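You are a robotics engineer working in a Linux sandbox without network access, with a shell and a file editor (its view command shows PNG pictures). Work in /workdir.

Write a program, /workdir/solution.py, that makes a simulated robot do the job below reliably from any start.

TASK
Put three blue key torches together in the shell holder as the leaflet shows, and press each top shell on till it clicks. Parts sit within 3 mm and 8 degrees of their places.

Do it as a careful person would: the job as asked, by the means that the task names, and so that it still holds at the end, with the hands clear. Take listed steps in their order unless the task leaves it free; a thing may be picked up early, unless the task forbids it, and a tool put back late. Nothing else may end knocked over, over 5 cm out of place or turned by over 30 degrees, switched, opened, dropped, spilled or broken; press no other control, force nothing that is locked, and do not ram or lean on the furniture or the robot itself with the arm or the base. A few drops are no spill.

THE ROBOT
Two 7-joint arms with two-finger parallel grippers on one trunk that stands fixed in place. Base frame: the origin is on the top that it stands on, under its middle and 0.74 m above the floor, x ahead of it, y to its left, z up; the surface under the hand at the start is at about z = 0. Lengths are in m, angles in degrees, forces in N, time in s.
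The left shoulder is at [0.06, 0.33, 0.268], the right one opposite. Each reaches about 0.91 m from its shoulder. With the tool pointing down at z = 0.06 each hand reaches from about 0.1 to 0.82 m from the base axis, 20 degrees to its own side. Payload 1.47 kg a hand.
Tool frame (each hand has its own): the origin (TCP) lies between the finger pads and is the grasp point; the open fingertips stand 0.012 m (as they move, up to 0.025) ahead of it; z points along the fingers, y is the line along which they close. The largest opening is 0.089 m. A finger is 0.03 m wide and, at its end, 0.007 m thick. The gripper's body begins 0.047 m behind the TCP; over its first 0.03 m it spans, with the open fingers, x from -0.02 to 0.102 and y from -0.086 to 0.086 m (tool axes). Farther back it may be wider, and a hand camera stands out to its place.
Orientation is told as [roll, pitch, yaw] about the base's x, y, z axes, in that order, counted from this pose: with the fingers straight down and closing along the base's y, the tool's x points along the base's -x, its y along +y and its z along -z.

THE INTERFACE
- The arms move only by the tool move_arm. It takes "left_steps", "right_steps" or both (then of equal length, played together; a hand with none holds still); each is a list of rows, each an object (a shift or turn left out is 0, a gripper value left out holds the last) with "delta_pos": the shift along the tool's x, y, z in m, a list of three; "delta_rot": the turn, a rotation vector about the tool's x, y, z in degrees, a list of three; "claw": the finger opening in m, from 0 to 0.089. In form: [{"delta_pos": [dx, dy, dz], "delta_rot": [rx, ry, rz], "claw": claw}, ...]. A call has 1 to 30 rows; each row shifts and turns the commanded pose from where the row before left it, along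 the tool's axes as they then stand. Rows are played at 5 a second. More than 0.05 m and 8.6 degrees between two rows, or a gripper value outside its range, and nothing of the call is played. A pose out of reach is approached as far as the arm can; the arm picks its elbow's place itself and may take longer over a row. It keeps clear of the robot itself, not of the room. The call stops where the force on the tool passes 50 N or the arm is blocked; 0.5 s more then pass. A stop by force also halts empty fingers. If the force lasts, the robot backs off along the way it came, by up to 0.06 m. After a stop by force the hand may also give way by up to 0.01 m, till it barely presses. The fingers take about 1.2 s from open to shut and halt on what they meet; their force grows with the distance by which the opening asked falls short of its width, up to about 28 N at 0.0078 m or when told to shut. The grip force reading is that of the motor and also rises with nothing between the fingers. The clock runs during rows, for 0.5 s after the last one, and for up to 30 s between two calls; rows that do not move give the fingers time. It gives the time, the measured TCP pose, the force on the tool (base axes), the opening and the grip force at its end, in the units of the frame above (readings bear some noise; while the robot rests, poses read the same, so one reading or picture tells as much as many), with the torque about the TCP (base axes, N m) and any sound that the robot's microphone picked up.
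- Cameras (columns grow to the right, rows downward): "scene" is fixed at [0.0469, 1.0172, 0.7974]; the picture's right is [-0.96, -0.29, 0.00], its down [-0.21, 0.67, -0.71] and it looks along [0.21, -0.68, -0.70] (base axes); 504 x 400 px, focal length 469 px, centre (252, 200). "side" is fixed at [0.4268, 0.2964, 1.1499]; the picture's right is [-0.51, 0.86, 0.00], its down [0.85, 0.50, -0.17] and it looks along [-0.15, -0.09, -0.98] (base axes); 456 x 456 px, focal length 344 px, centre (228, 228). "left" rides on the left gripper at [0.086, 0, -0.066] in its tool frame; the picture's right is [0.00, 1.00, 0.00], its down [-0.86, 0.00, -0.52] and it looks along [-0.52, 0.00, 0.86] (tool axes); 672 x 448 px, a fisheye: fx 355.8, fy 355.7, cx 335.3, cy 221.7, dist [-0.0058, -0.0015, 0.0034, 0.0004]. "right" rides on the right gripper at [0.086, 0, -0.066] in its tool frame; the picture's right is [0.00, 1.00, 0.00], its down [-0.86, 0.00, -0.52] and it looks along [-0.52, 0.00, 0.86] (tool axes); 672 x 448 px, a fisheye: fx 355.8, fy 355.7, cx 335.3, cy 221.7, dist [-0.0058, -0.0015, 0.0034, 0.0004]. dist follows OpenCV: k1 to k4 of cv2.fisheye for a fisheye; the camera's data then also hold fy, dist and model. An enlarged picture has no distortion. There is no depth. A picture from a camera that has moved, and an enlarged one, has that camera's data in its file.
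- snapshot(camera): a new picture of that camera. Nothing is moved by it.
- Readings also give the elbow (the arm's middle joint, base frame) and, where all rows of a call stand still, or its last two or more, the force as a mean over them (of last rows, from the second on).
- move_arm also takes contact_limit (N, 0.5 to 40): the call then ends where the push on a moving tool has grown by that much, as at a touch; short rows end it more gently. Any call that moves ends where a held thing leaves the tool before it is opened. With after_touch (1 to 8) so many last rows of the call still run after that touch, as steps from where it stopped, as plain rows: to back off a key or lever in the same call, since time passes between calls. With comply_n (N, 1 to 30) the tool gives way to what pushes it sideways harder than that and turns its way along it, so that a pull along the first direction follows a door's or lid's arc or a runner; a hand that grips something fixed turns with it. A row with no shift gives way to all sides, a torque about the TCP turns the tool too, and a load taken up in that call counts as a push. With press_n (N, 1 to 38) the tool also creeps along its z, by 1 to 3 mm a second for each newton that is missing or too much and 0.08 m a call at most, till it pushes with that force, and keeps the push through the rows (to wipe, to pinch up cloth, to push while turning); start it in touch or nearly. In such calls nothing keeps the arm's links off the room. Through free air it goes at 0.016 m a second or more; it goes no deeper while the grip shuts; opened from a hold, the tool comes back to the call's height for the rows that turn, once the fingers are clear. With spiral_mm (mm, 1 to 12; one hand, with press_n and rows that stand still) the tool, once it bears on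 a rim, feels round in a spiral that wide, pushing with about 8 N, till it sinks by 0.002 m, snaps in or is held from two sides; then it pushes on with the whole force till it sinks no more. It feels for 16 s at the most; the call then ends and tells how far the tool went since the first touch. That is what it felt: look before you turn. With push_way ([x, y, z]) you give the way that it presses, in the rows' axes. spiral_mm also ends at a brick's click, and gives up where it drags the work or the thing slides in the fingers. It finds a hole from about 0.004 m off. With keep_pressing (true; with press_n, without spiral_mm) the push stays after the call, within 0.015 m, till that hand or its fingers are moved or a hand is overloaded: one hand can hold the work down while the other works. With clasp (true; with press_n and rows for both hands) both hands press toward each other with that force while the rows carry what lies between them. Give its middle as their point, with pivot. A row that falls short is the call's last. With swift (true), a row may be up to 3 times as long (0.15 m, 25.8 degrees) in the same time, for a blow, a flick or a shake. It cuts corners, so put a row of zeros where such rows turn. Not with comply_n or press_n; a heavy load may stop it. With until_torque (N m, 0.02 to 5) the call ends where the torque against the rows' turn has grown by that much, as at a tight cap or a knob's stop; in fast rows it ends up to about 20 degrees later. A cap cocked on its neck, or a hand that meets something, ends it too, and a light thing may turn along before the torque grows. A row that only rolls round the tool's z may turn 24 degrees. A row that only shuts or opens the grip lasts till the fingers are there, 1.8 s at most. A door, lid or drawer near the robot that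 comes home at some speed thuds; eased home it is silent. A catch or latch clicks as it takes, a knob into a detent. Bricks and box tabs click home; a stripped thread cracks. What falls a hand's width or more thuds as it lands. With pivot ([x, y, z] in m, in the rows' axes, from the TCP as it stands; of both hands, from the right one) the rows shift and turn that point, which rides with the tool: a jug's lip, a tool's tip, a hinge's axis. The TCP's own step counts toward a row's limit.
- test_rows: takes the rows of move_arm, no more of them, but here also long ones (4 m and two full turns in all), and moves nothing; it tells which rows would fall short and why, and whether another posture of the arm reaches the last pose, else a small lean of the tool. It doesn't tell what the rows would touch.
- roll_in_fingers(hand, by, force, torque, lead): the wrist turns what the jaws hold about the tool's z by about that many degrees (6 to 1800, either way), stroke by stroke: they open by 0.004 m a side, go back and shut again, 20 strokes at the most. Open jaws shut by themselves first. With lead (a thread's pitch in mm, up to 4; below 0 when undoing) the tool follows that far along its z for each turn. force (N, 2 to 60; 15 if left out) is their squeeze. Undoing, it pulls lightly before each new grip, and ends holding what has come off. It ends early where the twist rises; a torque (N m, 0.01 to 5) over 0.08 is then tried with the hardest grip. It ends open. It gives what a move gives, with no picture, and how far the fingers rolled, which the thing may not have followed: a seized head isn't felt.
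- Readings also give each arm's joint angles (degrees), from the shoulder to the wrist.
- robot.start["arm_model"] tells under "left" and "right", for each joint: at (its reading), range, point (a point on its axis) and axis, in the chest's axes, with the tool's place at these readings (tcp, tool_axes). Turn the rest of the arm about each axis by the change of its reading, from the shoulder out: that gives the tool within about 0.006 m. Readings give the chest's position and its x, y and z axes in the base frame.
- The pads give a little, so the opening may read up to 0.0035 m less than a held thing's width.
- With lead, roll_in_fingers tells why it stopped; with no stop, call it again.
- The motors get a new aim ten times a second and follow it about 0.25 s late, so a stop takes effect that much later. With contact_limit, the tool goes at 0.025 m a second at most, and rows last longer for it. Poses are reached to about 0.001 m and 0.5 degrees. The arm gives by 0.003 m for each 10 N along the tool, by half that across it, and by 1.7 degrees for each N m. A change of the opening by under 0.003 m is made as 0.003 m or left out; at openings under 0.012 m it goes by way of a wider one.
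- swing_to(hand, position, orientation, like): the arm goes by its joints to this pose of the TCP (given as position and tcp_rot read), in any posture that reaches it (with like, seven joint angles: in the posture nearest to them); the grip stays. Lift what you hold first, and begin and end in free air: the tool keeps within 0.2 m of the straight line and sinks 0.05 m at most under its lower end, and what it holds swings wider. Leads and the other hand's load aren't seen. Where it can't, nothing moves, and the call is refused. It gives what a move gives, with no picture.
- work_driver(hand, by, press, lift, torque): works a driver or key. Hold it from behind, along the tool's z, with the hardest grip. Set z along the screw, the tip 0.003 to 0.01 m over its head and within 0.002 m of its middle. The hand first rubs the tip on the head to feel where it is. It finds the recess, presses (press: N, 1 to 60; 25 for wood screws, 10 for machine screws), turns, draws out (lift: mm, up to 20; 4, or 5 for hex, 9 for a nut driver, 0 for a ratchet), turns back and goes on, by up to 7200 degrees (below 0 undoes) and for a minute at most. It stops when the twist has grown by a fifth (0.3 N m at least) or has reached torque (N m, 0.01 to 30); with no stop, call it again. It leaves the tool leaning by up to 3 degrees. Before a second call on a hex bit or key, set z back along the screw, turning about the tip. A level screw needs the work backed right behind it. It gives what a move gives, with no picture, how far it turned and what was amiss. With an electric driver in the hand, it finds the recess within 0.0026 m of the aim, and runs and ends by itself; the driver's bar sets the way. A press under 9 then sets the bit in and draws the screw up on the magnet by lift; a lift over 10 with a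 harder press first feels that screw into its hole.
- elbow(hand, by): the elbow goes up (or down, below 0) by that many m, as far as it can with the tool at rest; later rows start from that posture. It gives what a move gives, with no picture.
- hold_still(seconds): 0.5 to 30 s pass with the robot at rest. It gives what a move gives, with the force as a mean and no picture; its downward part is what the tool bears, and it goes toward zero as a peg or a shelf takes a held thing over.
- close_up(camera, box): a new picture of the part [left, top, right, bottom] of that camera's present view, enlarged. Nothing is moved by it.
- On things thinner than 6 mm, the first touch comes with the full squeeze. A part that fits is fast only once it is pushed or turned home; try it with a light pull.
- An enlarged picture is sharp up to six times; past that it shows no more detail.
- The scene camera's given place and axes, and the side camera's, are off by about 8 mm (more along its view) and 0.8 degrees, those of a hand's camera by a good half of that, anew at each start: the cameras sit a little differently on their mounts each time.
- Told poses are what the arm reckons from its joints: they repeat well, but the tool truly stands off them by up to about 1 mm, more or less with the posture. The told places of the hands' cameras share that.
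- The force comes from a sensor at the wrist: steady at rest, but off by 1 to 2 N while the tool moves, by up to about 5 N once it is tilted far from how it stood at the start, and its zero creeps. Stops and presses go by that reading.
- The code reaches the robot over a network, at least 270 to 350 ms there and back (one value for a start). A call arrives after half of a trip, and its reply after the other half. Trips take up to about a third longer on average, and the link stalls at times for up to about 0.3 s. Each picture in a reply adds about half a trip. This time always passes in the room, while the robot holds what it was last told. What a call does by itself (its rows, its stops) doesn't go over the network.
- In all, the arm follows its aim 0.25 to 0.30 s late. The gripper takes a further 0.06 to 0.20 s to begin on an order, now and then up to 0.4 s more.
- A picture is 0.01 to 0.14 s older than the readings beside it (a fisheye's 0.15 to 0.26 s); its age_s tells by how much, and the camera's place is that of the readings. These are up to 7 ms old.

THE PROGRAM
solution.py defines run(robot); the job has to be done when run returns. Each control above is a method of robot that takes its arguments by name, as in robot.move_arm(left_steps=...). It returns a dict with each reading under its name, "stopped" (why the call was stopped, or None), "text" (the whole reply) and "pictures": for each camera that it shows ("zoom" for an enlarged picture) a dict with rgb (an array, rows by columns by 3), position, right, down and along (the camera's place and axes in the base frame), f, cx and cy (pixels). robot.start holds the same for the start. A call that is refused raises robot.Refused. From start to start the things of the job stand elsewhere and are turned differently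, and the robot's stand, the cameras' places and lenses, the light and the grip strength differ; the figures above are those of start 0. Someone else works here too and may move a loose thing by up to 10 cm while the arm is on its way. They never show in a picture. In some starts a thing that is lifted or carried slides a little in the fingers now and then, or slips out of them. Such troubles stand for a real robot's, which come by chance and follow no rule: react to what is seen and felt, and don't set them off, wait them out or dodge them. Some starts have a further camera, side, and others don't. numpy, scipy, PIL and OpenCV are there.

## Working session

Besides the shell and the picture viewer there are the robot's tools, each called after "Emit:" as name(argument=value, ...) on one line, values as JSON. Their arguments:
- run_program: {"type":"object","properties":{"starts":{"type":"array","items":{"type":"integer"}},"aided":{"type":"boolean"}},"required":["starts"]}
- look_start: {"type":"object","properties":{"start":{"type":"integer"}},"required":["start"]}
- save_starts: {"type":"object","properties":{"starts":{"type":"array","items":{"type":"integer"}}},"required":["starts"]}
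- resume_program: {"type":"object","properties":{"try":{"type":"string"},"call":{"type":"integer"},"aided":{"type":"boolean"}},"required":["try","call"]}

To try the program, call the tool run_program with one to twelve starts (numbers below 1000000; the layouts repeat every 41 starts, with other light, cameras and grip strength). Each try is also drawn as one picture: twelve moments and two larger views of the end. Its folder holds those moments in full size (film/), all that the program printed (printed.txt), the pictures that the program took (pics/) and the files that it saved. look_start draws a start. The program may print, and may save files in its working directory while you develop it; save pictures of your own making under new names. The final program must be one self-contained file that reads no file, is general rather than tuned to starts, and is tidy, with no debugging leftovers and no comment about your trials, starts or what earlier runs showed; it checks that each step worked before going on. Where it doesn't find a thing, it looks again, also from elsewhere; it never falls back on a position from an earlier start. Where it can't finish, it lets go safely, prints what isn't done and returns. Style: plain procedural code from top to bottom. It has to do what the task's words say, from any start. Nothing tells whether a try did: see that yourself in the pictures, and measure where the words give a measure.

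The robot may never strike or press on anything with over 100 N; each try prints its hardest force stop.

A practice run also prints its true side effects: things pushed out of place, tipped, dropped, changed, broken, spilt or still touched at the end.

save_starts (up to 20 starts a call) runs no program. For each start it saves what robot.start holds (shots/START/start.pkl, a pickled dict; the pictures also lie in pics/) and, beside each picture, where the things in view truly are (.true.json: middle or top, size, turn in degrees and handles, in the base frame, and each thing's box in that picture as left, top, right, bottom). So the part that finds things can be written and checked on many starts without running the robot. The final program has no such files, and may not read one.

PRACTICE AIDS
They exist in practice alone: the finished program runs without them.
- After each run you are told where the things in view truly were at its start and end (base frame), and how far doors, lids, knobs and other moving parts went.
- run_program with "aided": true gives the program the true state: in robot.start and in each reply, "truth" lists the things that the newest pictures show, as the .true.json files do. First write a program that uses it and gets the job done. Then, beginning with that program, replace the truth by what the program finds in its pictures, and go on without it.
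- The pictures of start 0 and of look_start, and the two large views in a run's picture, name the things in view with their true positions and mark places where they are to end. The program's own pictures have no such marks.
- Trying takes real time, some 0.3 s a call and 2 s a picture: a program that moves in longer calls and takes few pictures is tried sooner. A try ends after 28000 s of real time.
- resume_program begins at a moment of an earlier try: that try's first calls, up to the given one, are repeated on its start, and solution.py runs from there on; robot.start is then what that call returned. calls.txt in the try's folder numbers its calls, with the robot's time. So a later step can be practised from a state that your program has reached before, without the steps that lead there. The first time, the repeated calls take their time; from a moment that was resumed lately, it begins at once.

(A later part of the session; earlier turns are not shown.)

```bash
cd /workdir; ls; ls src dev tools; wc -l src/*; cat tools/build.sh
```

```text
__pycache__
dev
pics
runs
shots
solution.py
src
start0
tools
v
dev:
btn.py
fingers.py
first.py
log.py
posture.py
reach.py
steps.py
stock.py
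survey.py
topviews.py

src:
00_head.py
10_mesh.py
15_models.py
20_fit.py
30_motion.py
40_look.py
45_room.py
50_find.py
60_grip.py
70_handle.py
80_main.py

tools:
base.py
brief.sh
build.sh
cal0.py
cal0r.py
cal1.py
ed.py
fit_finger.py
fit_holder.py
fit_refl.py
fit_shell.py
fit_small.py
fit_top.py
fit_top2.py
geo.py
he0_left.npy
he0_right.npy
heldset.py
montage.py
odd.sh
outline.pkl
outline.py
plan.py
shell_T.pkl
shell_p.npy
stats.py
t1.py
t2.py
t3.py
top_p.pkl
top_p2.pkl
vis.py
zm.py
   61 src/00_head.py
   76 src/10_mesh.py
  136 src/15_models.py
  215 src/20_fit.py
  107 src/30_motion.py
   75 src/40_look.py
  142 src/45_room.py
  304 src/50_find.py
  156 src/60_grip.py
  289 src/70_handle.py
   66 src/80_main.py
 1627 total
#!/bin/bash
# build.sh [-r run_dir call] [dev files...]
cd /workdir
R=""
if [ "$1" = "-r" ]; then R="$2"; C="$3"; shift 3; fi
cat src/[0-8]*.py "$@" > solution.py
if [ -n "$R" ]; then
  F=runs/$R/world_$C.pkl; [ -f $F ] || F=runs/$R/world.pkl
  printf "\nRESUME_CALL = $C\nRESUME_WORLD = '%s'\n" "$(base64 -w0 $F)" >> solution.py
fi
python -m py_compile solution.py && wc -l solution.py
```

```bash
cd /workdir; cat src/00*; cat src/10*; cat src/15*
```

```text
"""Assemble three key torches in the shell holder.

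Lengths are in mm and angles in degrees, except at the robot's interface.
A pose is a 4 x 4 matrix. A torch's frame has x along the lamp's axis towards
the mouth, y towards the finger hole, and z = 0 under its bottom shell.
"""
from functools import lru_cache

import cv2
import numpy as np
from scipy import ndimage
from scipy.optimize import least_squares
from scipy.spatial import ConvexHull
from scipy.spatial.transform import Rotation

# ------------------------------------------------------------------ poses


def shift(x=0.0, y=0.0, z=0.0):
    pose = np.eye(4)
    pose[:3, 3] = x, y, z
    return pose


def turn(x=0.0, y=0.0, z=0.0):
    """The pose that turns by this rotation vector."""
    pose = np.eye(4)
    pose[:3, :3] = cv2.Rodrigues(np.radians([x, y, z], dtype=float))[0]
    return pose


def pose_from(six):
    return shift(*six[:3]) @ turn(*six[3:6])


def six_of(pose):
    return np.r_[pose[:3, 3], Rotation.from_matrix(pose[:3, :3]).as_rotvec(degrees=True)]


def inverse(pose):
    return np.linalg.inv(pose)


def apply(pose, points):
    return np.asarray(points, float) @ pose[:3, :3].T + pose[:3, 3]


def yaw_of(pose):
    return np.degrees(np.arctan2(pose[1, 0], pose[0, 0]))


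def norm(vectors):
    return np.linalg.norm(vectors, axis=-1)


def gap_between(a, b):
    """Distance and angle between two poses."""
    six = six_of(inverse(a) @ b)
    return norm(six[:3]), norm(six[3:])


# ------------------------------------------------------------------ meshes


def loft(rings, closed=True, caps=False):
    """A surface through rows of points, as vertices, triangles and wires."""
    rings = np.asarray(rings, float)
    index = np.arange(rings.size // 3).reshape(rings.shape[:2])
    a = index if closed else index[:, :-1]
    b = np.roll(index, -1, 1)[:, :a.shape[1]]
    faces = [np.stack([a[:-1], b[:-1], b[1:]], -1), np.stack([a[:-1], b[1:], a[1:]], -1)]
    if caps:
        faces += [np.stack([np.full(len(r) - 2, r[0]), r[1:-1], r[2:]], -1) for r in index[[0, -1]]]
    return rings.reshape(-1, 3), np.vstack([f.reshape(-1, 3) for f in faces]), np.zeros((0, 2), int)


def wire(line, z, closed=True):
    """A level line that shows as an edge and hides nothing."""
    a = np.arange(len(line) - (not closed))
    return np.c_[line, np.full(len(line), z)], np.zeros((0, 3), int), np.c_[a, (a + 1) % len(line)]


def moved(pose, piece):
    return (apply(pose, piece[0]),) + piece[1:]


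def rectangle(x0, x1, y0, y1):
    return np.array([(x0, y0), (x1, y0), (x1, y1), (x0, y1)], float)


def circle(radius, count=24):
    angles = np.arange(count) * 2 * np.pi / count
    return radius * np.c_[np.cos(angles), np.sin(angles)]


def rounded(x0, x1, y0, y1, radius):
    """The outline at this distance round a rectangle."""
    angles = np.radians(np.arange(16) // 4 * 90 + np.arange(16) % 4 * 30)
    return np.repeat(rectangle(x1, x0, y1, y0), 4, 0) + radius * np.c_[np.cos(angles), np.sin(angles)]


def prism(line, z0, z1):
    return loft([wire(line, z)[0] for z in (z0, z1)], caps=True)


def box(x0, x1, y0, y1, z0, z1):
    return prism(rectangle(x0, x1, y0, y1), z0, z1)


def lathe(profile, count=24, caps=True):
    """A body round the z axis, from (z, radius) pairs."""
    return loft([wire(circle(r, count), z)[0] for z, r in profile], caps=caps)


def mesh(pieces):
    """Join pieces, and list each edge with the two vertices that face it."""
    starts = np.cumsum([0] + [len(p[0]) for p in pieces])
    points = np.vstack([p[0] for p in pieces])
    faces = np.vstack([p[1] + s for p, s in zip(pieces, starts)])
    facing = {tuple(w + s): [] for p, s in zip(pieces, starts) for w in p[2]}
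    for face in faces:
        for k in range(3):
            facing.setdefault(tuple(sorted(np.delete(face, k))), []).append(face[k])
    edges = np.array(list(facing))
    wings = np.array([w if len(w) == 2 else e for e, w in facing.items()])
    along = points[edges[:, 1]] - points[edges[:, 0]]
    n0, n1 = (np.cross(along, points[w] - points[edges[:, 0]]) for w in wings.T)
    sharp = -(n0 * n1).sum(1) <= np.cos(np.radians(50)) * norm(n0) * norm(n1)
    return dict(points=points, faces=faces, edges=edges, wings=wings, sharp=sharp)


def middle_of(model):
    return (model['points'].min(0) + model['points'].max(0)) / 2


def size_of(model):
    return norm(model['points'] - middle_of(model)).max()


# ------------------------------------------------------------------ the parts, as measured in close pictures

RIM = 16.0
PLATE = 8.0
NEST_PITCH = 80.0
ON_TRAY = 12.7

# Sections of a shell: x, its two sides at the rim and its depth, before its side and back are cut flat.
SECTIONS = np.array([
    (-43.8, -1.0, 4.3, 2.6), (-43.4, -3.6, 6.8, 3.8), (-42.7, -6.2, 9.65, 5.65), (-41.5, -9.0, 12.4, 7.7),
    (-39.5, -12.1, 15.45, 9.9), (-37, -14.65, 18.05, 11.9), (-34, -16.95, 20.3, 13.6), (-31, -18.7, 21.95, 14.75),
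    (-28, -20.0, 23.2, 15.65), (-24, -21.2, 24.4, 16.45), (-19, -21.9, 25.2, 17.15), (-13, -22.2, 25.5, 17.45),
    (-7, -21.9, 25.25, 17.3), (-2, -21.15, 24.5, 16.7), (2, -20.1, 23.4, 15.8), (5, -18.8, 22.15, 15.0),
    (8, -17.15, 20.45, 13.9), (11, -15.0, 18.2, 13.2), (13, -14.05, 16.2, 13.5), (15, -14.1, 14.3, 13.65),
    (18, -14.6, 14.6, 14.4), (22, -15.5, 15.5, 15.3), (26, -16.3, 16.3, 16.1), (43.5, -16.35, 16.35, 16.15),
    (44.2, -15.75, 15.75, 15.8)])
FLAT_SIDE = -18.9
OUTLINE = np.vstack([SECTIONS[::-1, [0, 2]], SECTIONS[:, [0, 1]]])
OUTLINE[:, 1] = 0.55 * np.logaddexp(OUTLINE[:, 1] / 0.55, FLAT_SIDE / 0.55)
HOLE = circle(1) * [13.83, 4.18] + [-15.0, 14.0] - np.outer(2 * circle(1)[:, 0] ** 2 - 1, [0, 0.56])
NOTCH = shift(7.4, 15.26, 12.0) @ turn(z=-38.5)
ALONG_X = turn(y=90)


def inset(line, by):
    along = np.gradient(line, axis=0)
    return line + by * along[:, ::-1] * [-1, 1] / norm(along)[:, None]


def dome(sense):
    """A shell's outside; sense is 1 for the top shell and -1 for the bottom one."""
    x, low, high, depth = SECTIONS.T[:, :, None]
    power = np.interp(x, [8, 18], [0.9, 0.99])
    across, up = circle(1, 32)[:17].T
    y = (high + low + (high - low) * np.sign(across) * np.abs(across) ** power) / 2
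    y = 0.55 * np.logaddexp(y / 0.55, FLAT_SIDE / 0.55)
    z = -0.55 * np.logaddexp(-depth * np.abs(up) ** power / 0.55, -16.15 / 0.55)
    return loft(np.stack([x + 0 * y, y, RIM + sense * z], -1), closed=False)


def lip(x, sense):
    return moved(shift(z=RIM) @ ALONG_X, wire(circle(12.42)[:13, ::-1] * [-sense, 1], x, False))


def bottom_shell():
    inner, collar = inset(OUTLINE, 1.57), inset(HOLE, -1.57)
    inner[[1, -2], 0] = 42.6
    pieces = [dome(-1), lip(44.2, -1), lip(42.65, -1)]
    pieces += [wire(part, RIM, False) for part in (inner[1:6], inner[9:24], inner[26:-1])]
    pieces += [wire(HOLE, RIM), wire(collar, RIM)]
    pieces += [box(x - 1.55, x + 1.55, y, y + 2, 7, 13.05) for x in (-21.03, -3.11) for y in (-13.64, 2.93)]
    pieces += [box(-28.8, -26.84, -9.0, 0.95, 7, 13.05), box(11.77, 13.6, -4, 4, 7, 13.05),
               box(17.26, 19.33, -4.95, 4.95, 7, 14.1), box(-36.4, -34.6, -3, 6.3, 11.7, 15.6)]
    pieces += [box(19.7, 24.3, y, y + 2.94, 11, 14.1) for y in (-12.8, 9.86)]
    pieces += [moved(NOTCH, box(x, x + 3.45, -3.5, -1.65, 0, 3.5)) for x in (-6.45, 3.0)]
    post = lathe([(12, 2.73), (RIM, 2.73), (RIM, 1.07), (18.4, 1.07), (19.2, 0.5)], 10)
    return mesh(pieces + [moved(shift(x, y), post) for x, y in ((15.92, 9.35), (15.92, -9.35), (-34.43, -7.98))])


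def top_shell():
    return mesh([dome(1), lip(44.2, 1)])


def cell_module():
    return mesh([box(-18.4, 10.1, -8.8, 3.46, 0, 17.85), box(-18.9, 19.1, 3.46, 5.09, 0, 17.85),
                 box(11.6, 17.6, 5.09, 7.9, 6, 11.85), wire(rectangle(-15, 6.65, -5, 1.45), 17.85),
                 moved(shift(14.6, 0, 9) @ turn(x=-90), lathe([(7.9, 1.8), (9.15, 1.8)], 10))])


def reflector():
    profile = [(-11, 8.75), (-10.19, 9.56), (-8.41, 9.56), (-8.41, 5.66), (-5.88, 5.66), (-3, 8.21), (0.5, 10.35),
               (4, 11.98), (7.28, 12.86), (7.28, 13.88), (10.75, 13.88), (10.75, 12.53), (-4.9, 3.0)]
    return mesh([moved(ALONG_X, lathe(profile))])


def button():
    rings = [wire(rounded(-2.77, 2.77, -2.02, 2.02, radius), y)[0]
             for y, radius in ((-0.09, 1.76), (4.24, 1.76), (5.12, 1.52), (5.76, 0.88), (6.0, 0.15))]
    return mesh([box(-2.45, 2.45, -5.9, -2.19, 0, 7.55), box(-6.56, 6.56, -2.19, -0.09, 0, 7.55),
                 moved(shift(z=3.78) @ turn(x=-90), loft(rings, caps=True))])


def swivel_ring():
    loop = [(-1.02, 13.1), (-1.02, 14.6), (-0.7, 14.9), (0.7, 14.9), (1.02, 14.6), (1.02, 13.1), (-1.02, 13.1)]
    barrel = [(3.82, 2.62), (6.86, 4.24), (13.96, 4.24), (14.85, 3.35), (14.85, 1.94), (18.81, 1.94),
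              (18.81, 3.35), (19.7, 4.24), (22.07, 4.24), (22.96, 3.35)]
    return mesh([moved(shift(-8.2), lathe(loop, 32, False)), moved(ALONG_X, lathe(barrel, 16))])


def holder(nests):
    """The printed outlines on the plate, whose top is z = 0."""
    lines = inset(OUTLINE, 0.08), inset(HOLE, 0.15)
    return mesh([wire(line + [0, k * NEST_PITCH], 0) for k in nests for line in lines])


def finger():
    """A pad and its backing; the origin is at the middle of the tip, and y points away from the other finger."""
    return mesh([moved(turn(x=90), prism(rounded(-11.87, 11.87, -35.23, -3.57, 2.85), -2.09, 0.04)),
                 moved(turn(x=90), prism(rounded(-12.76, 12.76, -36.24, -2.69, 2.96), -7.08, -2.09))])


def leaflet():
    """The corners of the leaning card and of its foot; its front edge lies along y."""
    return np.array([(x, y, z) for y in (-212, 212) for x, z in ((0, 0), (150, 265), (190, 0))], float)


def pins():
    """The pins and the block that stand round one nest."""
    places = [(-39.5, 19), (-39.5, -15.8), (35.5, 19.3), (35.5, -19.3), (47.5, 13.3), (47.5, -13.3)]
    return [prism(circle(3, 8) + place, 0, 16)[0] for place in places] + [box(-86, -74, -5, 8.3, 0, 15)[0]]


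# For each kind of part, in the leaflet's order: its mesh, its colours, its place in the torch, the directions
# that can point down as it rests (the usual one first), and the turns that leave its shape as it is.
KINDS = {
    'bottom shell': dict(model=bottom_shell(), colours=['blue'], seat=shift(),
                         downs=[(0, 0, -1), (0, 0, 1)], twins=[shift()]),
    'cell module': dict(model=cell_module(), colours=['pale'], seat=shift(-7.7, -2.5, 7.07),
                        downs=[(0, 0, -1), (0, -1, 0), (-0.12, 1, 0), (0, 0, 1)], twins=[shift()]),
    'reflector': dict(model=reflector(), colours=['pale'], seat=shift(31, 0, RIM),
                      downs=[(-0.25, 0, -1), (1, 0, 0), (-1, 0, 0)], twins=[turn(x=a) for a in range(0, 360, 30)]),
    'button': dict(model=button(), colours=['pink'], seat=NOTCH @ shift(0, 1.44, 0.1),
                   downs=[(0, 0, -1), (0, -1, 0), (0, 1, 0), (1, 0.45, 0)], twins=[shift(), shift(z=7.55) @ turn(y=180)]),
    'swivel ring': dict(model=swivel_ring(), colours=['tray', 'pale'], seat=shift(-60.2, 1.65, RIM),
                        downs=[(-0.107, 0, -1)], twins=[shift(), turn(x=180)]),
    'top shell': dict(model=top_shell(), colours=['blue'], seat=shift(),
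                      downs=[(0, 0, -1), (0, 0, 1)], twins=[shift()]),
}
HOLDER = holder((-1, 0, 1))
NEST = holder((0,))
PLATE_CORNERS = wire(rectangle(-99, 62, -129, 129), 0)[0]
TRAY = [box(-31, 77, -29, 29, 0, 4)[0], box(40, 72, -15, 15, 0, 15)[0]]
```

```bash
cd /workdir; cat src/20* src/30* src/40* src/45*
```

```text
# ------------------------------------------------------------------ fitting meshes to pictures


def pixels(view, points):
    """Where points of the camera's frame show in the picture."""
    x, y, z = np.moveaxis(points, -1, 0)
    if 'dist' not in view:
        z = np.maximum(z, 1.0)
        return np.stack([view['f'] * x / z, view['f'] * y / z], -1) + view['centre']
    radius = np.hypot(x, y) + 1e-9
    angle = np.arctan2(radius, z)
    scale = view['f'] * angle * np.polyval(np.r_[view['dist'][::-1], 1], np.minimum(angle, 1.3) ** 2) / radius
    return np.stack([x * scale, y * scale], -1) + view['centre']


def cross2(a, b):
    return a[..., 0] * b[..., 1] - a[..., 1] * b[..., 0]


def hidden(points, triangles):
    """Which points lie behind one of the triangles; all in the camera's frame."""
    triangles = triangles[(triangles[..., 2] > 5).all(1)]
    spots = points[:, :2] / points[:, 2:]
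    corners = triangles[..., :2] / triangles[..., 2:]
    inside = ((spots[:, None] >= corners.min(1)) & (spots[:, None] <= corners.max(1))).all(2)
    i, k = np.nonzero(inside)
    arms = corners[k] - spots[i, None]
    shares = cross2(np.roll(arms, -1, 1), np.roll(arms, -2, 1))
    shares /= shares.sum(1, keepdims=True) + 1e-15
    behind = (shares > -1e-6).all(1) & ((shares / triangles[k, :, 2]).sum(1) * (points[i, 2] - 0.6) > 1)
    return np.bincount(i[behind], minlength=len(points)) > 0


def in_picture(view, points):
    """Which points of the camera's frame lie within the picture."""
    spots = pixels(view, points)
    return ((spots > 4) & (spots < view['size'] - 5)).all(-1) & (points[..., 2] > 20)


def share_in_sight(view, points):
    seen = apply(inverse(view['pose']), points)
    seen = seen[in_picture(view, seen)]
    return np.sum(~hidden(seen, view['screens'])) / len(points)


def edge_samples(model, pose, view, count):
    """Points along the model's edges that the camera sees, and the edges' normals in the picture.

    pose is the model's place in the camera's frame.
    """
    points = apply(pose, model['points'])
    spots = pixels(view, points)
    a, b = model['edges'].T
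    along = spots[b] - spots[a]
    sides = [cross2(along, spots[w] - spots[a]) for w in model['wings'].T]
    length = np.cumsum(norm(along) * (model['sharp'] | (sides[0] * sides[1] > 0)))
    at = (np.arange(count) + 0.5) * length[-1] / count
    k = np.searchsorted(length, at)
    share = ((length[k] - at) / norm(along[k]))[:, None]
    seen = points[a[k]] * share + points[b[k]] * (1 - share)
    good = in_picture(view, seen)
    good[good] = ~hidden(seen[good], np.vstack([points[model['faces']], view['screens']]))
    normals = along[k, ::-1] * [1, -1] / norm(along[k])[:, None]
    return apply(inverse(pose), seen[good]), normals[good]


def lookup(image, spots):
    """The image's values at fractional pixels; spots has three or more axes."""
    flat = spots.reshape(spots.shape[0], -1, 2).astype(np.float32)
    values = cv2.remap(image, flat, None, cv2.INTER_LINEAR, borderMode=cv2.BORDER_REPLICATE)
    return values.reshape(spots.shape[:-1] + image.shape[2:])


def edge_strength(view, slope):
    """From 0 to 1, how surely this change of colour per pixel is an edge."""
    return slope ** 2 / (slope ** 2 + view['faint'] ** 2)


def edge_offers(view, spots, normals, reach):
    """The strongest edges along each normal: how many pixels away, and how sure."""
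    steps = np.arange(-reach - 2, reach + 3)
    beside = np.arange(-4, 5, 2)[:, None] * (normals[:, None, ::-1] * [1, -1])
    lines = spots[:, None, None] + steps[:, None, None] * normals[:, None, None] + beside[:, None]
    colours = lookup(view['image'], lines).mean(2)
    slope = norm(colours[:, 2:] - colours[:, :-2]) / 2
    left, middle, right = slope[:, :-2], slope[:, 1:-1], slope[:, 2:]
    peaks = np.where((middle > left) & (middle >= right), middle, 0)
    places = steps[2:-2] + np.clip(0.5 * (left - right) / np.minimum(left + right - 2 * middle, -1e-6), -1, 1)
    best = np.argsort(-peaks, 1)[:, :4]
    return np.take_along_axis(places, best, 1), edge_strength(view, np.take_along_axis(peaks, best, 1))


def fit(model, views, place, values, leeway, spreads=(1.0, 0.4, 0.15), count=900):
    """Change the values till the model's edges lie on the pictures' edges.

    place(values, view) is the model's pose in that camera's frame. leeway is how far each
    value may stray from 0, and spreads how far off the edges may lie in each round.
    Returns the values and the share of the edges that was found.
    """
    values = np.array(values, float)
    found = 0.0
    finest = 0.8 * norm(apply(place(values, views[0]), middle_of(model))) / views[0]['f']
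    for spread in np.maximum(spreads, finest):
        sets = []
        for view in views:
            pose = place(values, view)
            points, normals = edge_samples(model, pose, view, count)
            if len(points) < 20:
                continue
            seen = apply(pose, points)
            grain = np.median(seen[:, 2]) / view['f']
            spots = pixels(view, seen)
            places, sure = edge_offers(view, spots, normals, int(2.5 * spread / grain) + 2)
            sets.append((view, points, normals * grain, spots, places * grain, sure))
        if not sets:
            return values, 0.0
        places, sure = (np.vstack([s[k] for s in sets]) for k in (4, 5))

        def offsets(v):
            return np.concatenate([((pixels(view, apply(place(v, view), points)) - spots) * normals).sum(1)
                                   for view, points, normals, spots, _, _ in sets])

        start = values.copy()
        base = offsets(start)
        slopes = np.stack([(offsets(start + d) - base) / 0.01 for d in 0.01 * np.eye(len(start))], 1)
        for width in np.geomspace(spread, max(0.45 * spread, 0.1), 12):
            misses = places - (slopes @ (values - start))[:, None]
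            votes = sure * np.exp(-0.5 * (misses / width) ** 2)
            found = votes.max(1).mean()
            votes /= votes.sum(1, keepdims=True) + 0.25
            trust = 60 * len(sets) / len(votes) / (0.03 + 0.5 * width) ** 2
            normal = trust * (slopes.T * votes.sum(1)) @ slopes + np.diag(1 / np.square(leeway))
            values += np.linalg.solve(normal, trust * slopes.T @ (votes * misses).sum(1) - values / np.square(leeway))
    return values, found


def refine(model, views, pose, leeway, spreads=(1.0, 0.4, 0.15), axes=None, count=900):
    """The pose near this one that fits best, and the share of the edges found.

    leeway is along and about the axes, which are level and follow the model's x unless given.
    """
    frame = turn(z=yaw_of(pose)) if axes is None else axes.copy()
    frame[:3, 3] = apply(pose, middle_of(model))
    rest = inverse(frame) @ pose
    values, found = fit(model, views, lambda v, view: inverse(view['pose']) @ frame @ pose_from(v) @ rest,
                        np.zeros(6), np.array(leeway, float), spreads, count)
    return frame @ pose_from(values) @ rest, found


def best_fit(model, views, guesses, leeway, axes=None):
    """The best of the fits that begin at these guesses; of two alike, the one nearer to the first guess."""
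    def merit(result):
        return result[1] - 0.005 * sum(gap_between(guesses[0], result[0]))

    rough = [refine(model, views, guess, leeway, (1.5, 0.8, 0.4, 0.25), axes, 250) for guess in guesses]
    rough = sorted(rough, key=merit)[-3:]
    return max((refine(model, views, pose, leeway, (0.6, 0.3, 0.15), axes) for pose, _ in rough), key=merit)


def overhead(view, middle, half, grain):
    """The same picture as a camera at its place would take it straight down.

    It shows a square round the middle, with grain mm to a pixel at the middle's height.
    """
    place = view['pose'][:3, 3]
    steps = np.arange(-half, half + grain / 2, grain)
    ground = middle + np.stack(np.broadcast_arrays(steps, -steps[:, None], 0.0), -1)
    seen = apply(inverse(view['pose']), ground)
    spots = pixels(view, seen)
    coarser = grain * view['f'] / norm(middle - place)
    image = cv2.GaussianBlur(view['image'], (0, 0), max(0.5 * coarser - 0.4, 0.01))
    free = np.ones(image.shape[:2], np.uint8)
    for triangle in view['screens']:
        cv2.fillConvexPoly(free, np.rint(pixels(view, triangle)).astype(np.int32), 0)
    shown = in_picture(view, seen) & (lookup(free, spots) > 0)
    pose = shift(*place) @ turn(x=180)
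    return dict(f=(place[2] - middle[2]) / grain, centre=((place - ground[0, 0]) * [1, -1, 0])[:2] / grain,
                image=lookup(image, spots), faint=view['faint'] + 3, pose=pose, ground=ground, shown=shown,
                size=np.array(shown.shape), screens=apply(inverse(pose) @ view['pose'], view['screens']))


def search(model, view, guess, reach, swing, count=3):
    """The poses that match best among those within reach mm and swing degrees of the guess."""
    middle, size = apply(guess, middle_of(model)), size_of(model)
    grain = max(0.25 + size / 60, 0.8 * norm(middle - view['pose'][:3, 3]) / view['f'])
    span = int(reach / grain) + 1
    top = overhead(view, middle, 1.4 * size + reach + 4 * grain, grain)
    slopes = np.stack([cv2.Sobel(top['image'], cv2.CV_32F, *d) / 8 for d in ((1, 0), (0, 1))], -1)
    whole = norm(norm(slopes)) + 1e-6
    maps = []
    for normal in circle(1, 24)[:12]:
        slope = norm(slopes @ normal)
        match = edge_strength(top, slope) * (slope / whole) ** 6 * top['shown']
        maps.append(np.pad(cv2.GaussianBlur(match, (0, 0), 0.8), span))
    windows = np.lib.stride_tricks.sliding_window_view(np.array(maps), (2 * span + 1,) * 2, (1, 2))
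    turns = int(swing / np.degrees(2 * grain / size))
    poses = [shift(*middle) @ turn(z=yaw) @ shift(*-middle) @ guess
             for yaw in np.linspace(-swing, swing, 2 * turns + 3)]
    scores = np.zeros((len(poses),) + windows.shape[3:])
    for pose, score in zip(poses, scores):
        seen = inverse(top['pose']) @ pose
        points, normals = edge_samples(model, seen, top, 240)
        columns, rows = np.rint(pixels(top, apply(seen, points))).astype(int).T
        bins = np.rint(np.arctan2(normals[:, 1], normals[:, 0]) * 12 / np.pi).astype(int) % 12
        score += windows[bins, rows, columns].sum(0) / (len(bins) + 10)
    peaks = np.flatnonzero(scores == ndimage.maximum_filter(scores, (7, 9, 9), mode='nearest'))
    best = np.unravel_index(peaks[np.argsort(-scores.flat[peaks])[:count]], scores.shape)
    return [shift((column - span) * grain, (span - row) * grain) @ poses[k] for k, row, column in zip(*best)]


def locate(model, view, guess, reach, swing, leeway, count=3):
    """Search, then fit: poses with the share of the edges found, the best first."""
    spreads = np.geomspace(0.4 + size_of(model) / 50, 0.2, 3)
    fits = [refine(model, [view], pose, leeway, spreads) for pose in search(model, view, guess, reach, swing, count)]
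    return sorted(fits, key=lambda result: -result[1])


# ------------------------------------------------------------------ moving an arm

DOWN = np.diag([-1.0, 1.0, -1.0, 1.0])
WIDEST = 88.9
FELL_SHORT = 'fell short'


def hand_pose(x, y, z, yaw, pitch=0.0):
    return shift(x, y, z) @ turn(z=yaw) @ turn(y=pitch) @ DOWN


def note(arm, reply):
    """Keep the readings of a reply, and return why its call was stopped."""
    hand = arm['hand']
    angles = Rotation.from_euler('xyz', reply[hand + '_tcp_rot'], degrees=True).as_rotvec(degrees=True)
    arm['pose'] = shift(*np.multiply(reply[hand + '_position'], 1000)) @ turn(*angles) @ DOWN
    arm['gap'] = 1000 * reply[hand + '_finger_gap']
    arm['force'] = np.array(reply.get(hand + '_mean force', reply[hand + '_contact_force']))
    arm['joints'] = reply[hand + '_joint angles']
    arm['text'] = reply.get('text', '')
    return reply.get('stopped')


def polar(arm, pose):
    """A tool pose as radius and bearing from the shoulder, height, twist and two angles of lean.

    The twist runs from 0 to 360, and the wrist can't pass from one end to the other.
    """
    x, y = pose[:2, 3] - arm['shoulder'][:2]
    bearing = np.degrees(np.arctan2(y, x))
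    axis = np.cross([0, 0, -1], pose[:3, 2])
    lean = axis * np.degrees(np.arctan2(norm(axis), -pose[2, 2])) / (norm(axis) + 1e-12)
    yaw = yaw_of(turn(*-lean) @ pose @ DOWN)
    return np.r_[np.hypot(x, y), bearing, pose[2, 3], (yaw - bearing) % 360, apply(turn(z=-yaw), lean)[:2]]


def unpolar(arm, radius, bearing, height, twist, roll=0.0, pitch=0.0):
    foot = shift(*arm['shoulder'][:2]) @ turn(z=bearing) @ shift(radius, 0, height)
    return foot @ turn(z=twist) @ turn(roll, pitch) @ DOWN


def path(arm, goals, step=40.0, start=None):
    """Poses round the shoulder through the goals, near enough to each other to be rows."""
    a = polar(arm, arm['pose'] if start is None else start)
    if start is None:
        a[3] += 360 * np.round((180 + arm['side'] * arm['joints'][6] - a[3]) / 360)
    poses = []
    for goal in goals:
        b = polar(arm, goal)
        d = b - a
        length = norm([d[0], d[2], np.radians(d[1]) * max(a[0], b[0])])
        count = int(max(length / step, (abs(d[1] + d[3]) + norm(d[4:])) / 7.6) + 0.999) or 1
        poses += [unpolar(arm, *(a + d * (k + 1) / count)) for k in range(count)]
        a = b
    return poses


def rows_through(start, poses):
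    steps = [six_of(inverse(a) @ b) for a, b in zip([start] + poses, poses)]
    return [{'delta_pos': (s[:3] / 1000).tolist(), 'delta_rot': s[3:].tolist()} for s in steps]


def play(arm, rows, **options):
    stopped = note(arm, arm['robot'].move_arm(**{arm['hand'] + '_steps': rows}, **options))
    if stopped:
        arm['aim'] = arm['pose']
    return stopped


def move(arm, goals, step=40.0, claw=None, **options):
    """Go through the goals, and return what stopped the hand, if anything.

    Of a small miss at the end, the next move makes up half, as the rest is scatter.
    """
    while goals:
        poses = path(arm, goals, step)
        poses, goals = poses[:30], poses[30:]
        rows = rows_through(arm['aim'], poses)
        if claw is not None:
            rows[0]['claw'] = claw / 1000
        stopped = play(arm, rows, **options)
        miss = six_of(inverse(poses[-1]) @ arm['pose'])
        if not stopped and ('out of reach' in arm['text'] and norm(miss) > 2 or norm(miss) > 8):
            stopped = FELL_SHORT
        arm['aim'] = arm['pose'] if stopped or np.abs(miss).max() > 1.5 else poses[-1] @ pose_from(miss / 2)
        if stopped:
            return stopped
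    return None


def set_fingers(arm, claw):
    return play(arm, [{'claw': claw / 1000}, {}])


def raised(pose, by):
    return shift(z=by) @ pose


def at_height(pose, height):
    return raised(pose, height - pose[2, 3])


def tip_ahead(gap):
    """How far the fingertips stand ahead of the TCP at this opening."""
    return np.sqrt(55 ** 2 - (gap / 2 - 9) ** 2) - 29.8


# ------------------------------------------------------------------ taking pictures


def camera_pose(picture):
    pose = shift(*np.multiply(picture['position'], 1000))
    axes = np.stack([picture['right'], picture['down'], picture['along']], 1)
    pose[:3, :3] = Rotation.from_matrix(axes).as_matrix()
    return pose


def lens_of(picture):
    lens = dict(f=picture['f'], centre=np.array([picture['cx'], picture['cy']]) - 0.5,
                size=np.array(np.shape(picture['rgb'])[1::-1]))
    if picture.get('model') == 'fisheye':
        lens['dist'] = np.array(picture['dist'])
    return lens


def finger_pose(gap, yaw):
    return turn(z=yaw) @ shift(0, gap / 2, tip_ahead(gap))


def finger_screens(gap):
    """Triangles, in the tool's frame, that hide what the fingers hide."""
    sections = [(0.6, 16.3, 7.6), (-8, 16.3, 9), (-45, 16.5, 17), (-75, 24, 45)]
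    points, faces, _ = loft([wire(rectangle(-x, x, -0.3, y), z)[0] for z, x, y in sections], caps=True)
    return np.vstack([apply(finger_pose(gap, yaw), points)[faces] for yaw in (0, 180)])


def outlook(arm, tool):
    """Where the camera is, and what the fingers hide, with the tool at this pose."""
    return dict(arm=arm, tool=tool, pose=tool @ arm['eye'],
                screens=apply(inverse(arm['eye']), finger_screens(arm['gap'])))


def screened(view, things):
    """The same view, knowing what these things hide."""
    models = [(inverse(view['pose']) @ thing['pose'], KINDS[thing['kind']]['model']) for thing in things]
    return dict(view, screens=np.vstack([view['screens']] + [apply(p, m['points'])[m['faces']] for p, m in models]))


def view_from(arm, picture):
    image = cv2.GaussianBlur(np.asarray(picture['rgb'], np.float32), (0, 0), 0.6 if 'dist' in picture else 1.0)
    noise = np.median(norm(image[::3, 2::3] - image[::3, :-2:3])) / 2
    return dict(outlook(arm, arm['pose']), **lens_of(picture), image=image, faint=1.0 + 2 * noise)


def wide_view(arm):
    return view_from(arm, arm['robot'].snapshot(camera=arm['hand'])['pictures'][arm['hand']])


def close_view(arm, points, margin=4.0):
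    """An enlarged picture that holds these points of the base frame."""
    seen = apply(inverse(arm['pose'] @ arm['eye']), points)
    spots = pixels(arm['lens'], seen)
    room = margin * arm['lens']['f'] / norm(seen).min()
    middle = np.clip((spots.min(0) + spots.max(0)) / 2, 20, arm['lens']['size'] - 20)
    half = max(np.ptp(spots, axis=0).max() / 2 + room, 30)
    box = np.r_[np.maximum(middle - half, 0), np.minimum(middle + half, arm['lens']['size'])]
    reply = arm['robot'].close_up(camera=arm['hand'], box=[int(edge) for edge in box])
    return view_from(arm, reply['pictures']['zoom'])


def new_arm(robot, hand):
    side = 1 if hand == 'left' else -1
    arm = dict(robot=robot, hand=hand, side=side, parked=False, load=np.zeros((0, 3)), failed=[],
               shoulder=np.array([60.0, 330.0 * side, 268.0]))
    note(arm, robot.start)
    picture = robot.snapshot(camera=hand)['pictures'][hand]
    arm['eye'] = inverse(arm['pose']) @ camera_pose(picture)
    arm['lens'] = lens_of(picture)
    arm['aim'] = arm['pose']
    return arm


# ------------------------------------------------------------------ where a hand can go

HIGH = 330.0
CARRY = 48.0
POSTS = [(60, 330, 60), (60, -330, 60), (0, 0, 34)]


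def grid(*ranges):
    """Points all over a box, at most 8 mm apart."""
    axes = [np.linspace(a, b, int(abs(b - a) / 8) + 2) for a, b in ranges]
    return np.stack(np.meshgrid(*axes), -1).reshape(-1, 3)


@lru_cache
def hand_points(gap):
    """Points that outline the fingers, the gripper's body and the camera, in the tool's frame."""
    tip, half, knuckle = tip_ahead(gap), gap / 2, 53 + 0.4 * gap
    finger = np.vstack([grid((-15.5, 15.5), (half, half + 7), (tip - 38, tip)),
                        grid((-9, 9), (half + 14, half + 14), (tip - 38, tip - 9)),
                        grid((-18, 18), (half + 28, half + 28), (tip - 42, tip - 42)),
                        grid((-18, 18), (knuckle, knuckle), (tip - 85, tip - 55))])
    wrist = [wire(circle(48, 12), z)[0] for z in (-80, -150, -220, -290)]
    return np.vstack([finger, finger * [1, -1, 1], grid((75, 110), (-22, 22), (-58, -58)),
                      grid((112, 112), (-22, 22), (-100, -100)), grid((-56, -56), (-20, 20), (-78, -78))] + wrist)


def room_left(world, points):
    """How far these points keep from the leaflet, the arms' feet and the camera's post."""
    gaps = [norm(points[..., :2] - post[:2]) - post[2] + np.maximum(points[..., 2] - 330, 0) * (post[1] != 0)
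            for post in POSTS]
    if world['leaflet'] is not None:
        x, y, z = np.moveaxis(apply(inverse(world['leaflet']), points), -1, 0)
        gaps.append(np.max([0.5 * z - 0.866 * x, np.abs(y) - 212, z - 265, x - 190], 0))
    return np.min(gaps, 0).min(-1)


def in_reach(arm, pose, margin=0.0):
    """Whether the arm's links and its last joint allow this pose."""
    wrist = apply(pose, [0, 0, -247]) - arm['shoulder']
    along = wrist @ pose[:3, 2]
    across = norm(wrist - along * pose[:3, 2])
    _, bearing, _, twist, *lean = polar(arm, pose)
    return (135 + margin < np.hypot(along, across - 76) < 634 - margin
            and norm(wrist[:2]) > (184 + margin if wrist[2] < 130 else 120)
            and norm(wrist[:2] + 2 * arm['shoulder'][:2] * [0, 1]) > 200 + margin
            and abs(twist - 180) < 166 - margin - max(norm(lean) - 15, 0) and -89 < bearing * arm['side'] < 135)


def route(world, arm, goal, height, gap):
    """Poses by which the hand gets to the goal, all of it above this height, round the leaflet or over it."""
    points = np.vstack([hand_points(gap), arm['load']])
    height += max(pose[2, 3] - apply(pose, points)[:, 2].min() for pose in (arm['pose'], goal))
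    ends = [at_height(pose, max(pose[2, 3], height)) for pose in (arm['pose'], goal)]
    a, b = (polar(arm, pose) for pose in ends)
    least = min(8, *(room_left(world, apply(pose, points)) - 2 for pose in ends))
    ways = [[]]
    for radius, level in ((400, 0), (330, 0), (260, 0), (330, 200), (330, HIGH)):
        ways.append([unpolar(arm, np.clip(p[0], 250, radius), p[1], max(p[2], level), *p[3:]) for p in (a, b)])
    ways.append([at_height(pose, HIGH) for pose in ends])
    for way in ways:
        goals = [ends[0]] + way + [ends[1]]
        if all(room_left(world, apply(pose, points)) > least for pose in path(arm, goals[1:], 20, ends[0])):
            break
    return [pose for pose, last in zip(goals + [goal], [arm['pose']] + goals) if sum(gap_between(pose, last)) > 0.01]


def unwind(world, arm, goal):
    """The elbow drifts aside as the arm moves. Bring it upright, high over the table and turned as for the goal."""
    side = arm['side']
    turns = [(side * np.clip(side * p[1], -55, 110), p[3]) for p in (polar(arm, arm['pose']), polar(arm, goal))]
    first, second = (unpolar(arm, 330, bearing, HIGH, twist) for bearing, twist in turns)
    if move(arm, route(world, arm, first, CARRY, arm['gap'])) not in (None, FELL_SHORT) or arm['pose'][2, 3] < 300:
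        return
    bearing, twist = turns[1]
    try:
        note(arm, arm['robot'].swing_to(hand=arm['hand'], position=(second[:3, 3] / 1000).tolist(),
                                        orientation=[0.0, 0.0, float(yaw_of(second @ DOWN))],
                                        like=np.r_[-side * bearing, -29, 0, 127, 0, 82, side * (twist - 180)].tolist()))
    except arm['robot'].Refused as refusal:
        trace('  SWING REFUSED', refusal)
        return
    arm['aim'] = arm['pose']


def travel(world, arm, goal, claw=None, step=40.0):
    """Take the hand to the goal, after the other one has made way. Returns whether it got there."""
    for other in world['arms']:
        if other is not arm and not other['parked']:
            park(world, other)
    arm['parked'] = False
    gap = max(arm['gap'], claw or 0)
    stopped = move(arm, route(world, arm, goal, CARRY, gap) or [goal], step, claw)
    aside = abs(arm['joints'][2]) > (55 if in_reach(arm, at_height(goal, goal[2, 3] - 50), 15) else 25)
    if stopped == FELL_SHORT or (aside and not len(arm['load'])):
        trace('  unwind', arm['hand'], stopped, arm['joints'], polar(arm, goal))
        unwind(world, arm, goal)
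        stopped = move(arm, route(world, arm, goal, CARRY, gap) or [goal], step, claw)
    if stopped:
        trace('  FELL SHORT', arm['hand'], polar(arm, goal), arm['joints'], gap_between(arm['pose'], goal), stopped)
    return not stopped


def park(world, arm):
    arm['parked'] = True
    move(arm, route(world, arm, unpolar(arm, 330, 80 * arm['side'], HIGH, 180), 170, arm['gap']) or [arm['pose']])


def clear_above(arm, pose, gap):
    """This pose, raised till the hand and its load are over all that lies on the table."""
    return raised(pose, CARRY + 1 - apply(pose, np.vstack([hand_points(gap), arm['load']]))[:, 2].min())


def aimed(arm, target, distance, yaw, pitch):
    """The tool's pose from which the camera looks straight at the target."""
    pose = hand_pose(0, 0, 0, yaw, pitch)
    return shift(*target - apply(pose @ arm['eye'], [0, 0, distance])) @ pose


def lookout(world, arm, target, distance, twist, pitch):
    """A pose, as near to this one as the arm and the room allow, from which the camera sees the target."""
    bearing = polar(arm, shift(*target) @ DOWN)[1]
    for pull in (0, 40, -40, 80, -80, 120, -120, 160, -160, 200, -200, 240, 280, 320, 360):
        for farther in (0, 60, 120):
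            aim = target - apply(turn(z=bearing), [pull, 0, 0])
            pose = aimed(arm, aim, distance + farther + 0.6 * abs(pull), bearing + twist, pitch)
            points = apply(pose, hand_points(WIDEST))
            if in_reach(arm, pose, 10) and room_left(world, points) > 15 and points[:, 2].min() > CARRY:
                return pose
    return arm['pose']


def fences(bodies):
    """Each body of points as the lines round its footprint and its height."""
    return [(ConvexHull(body[:, :2]).equations, body[:, 2].max()) for body in bodies]


def clearance(fenced, points):
    """How far the points keep from the bodies, when they come down from above."""
    return np.min([np.maximum((points[..., :2] @ lines[:, :2].T + lines[:, 2]).max(-1), points[..., 2] - top).min(-1)
                   for lines, top in fenced] or [np.inf], 0)
```

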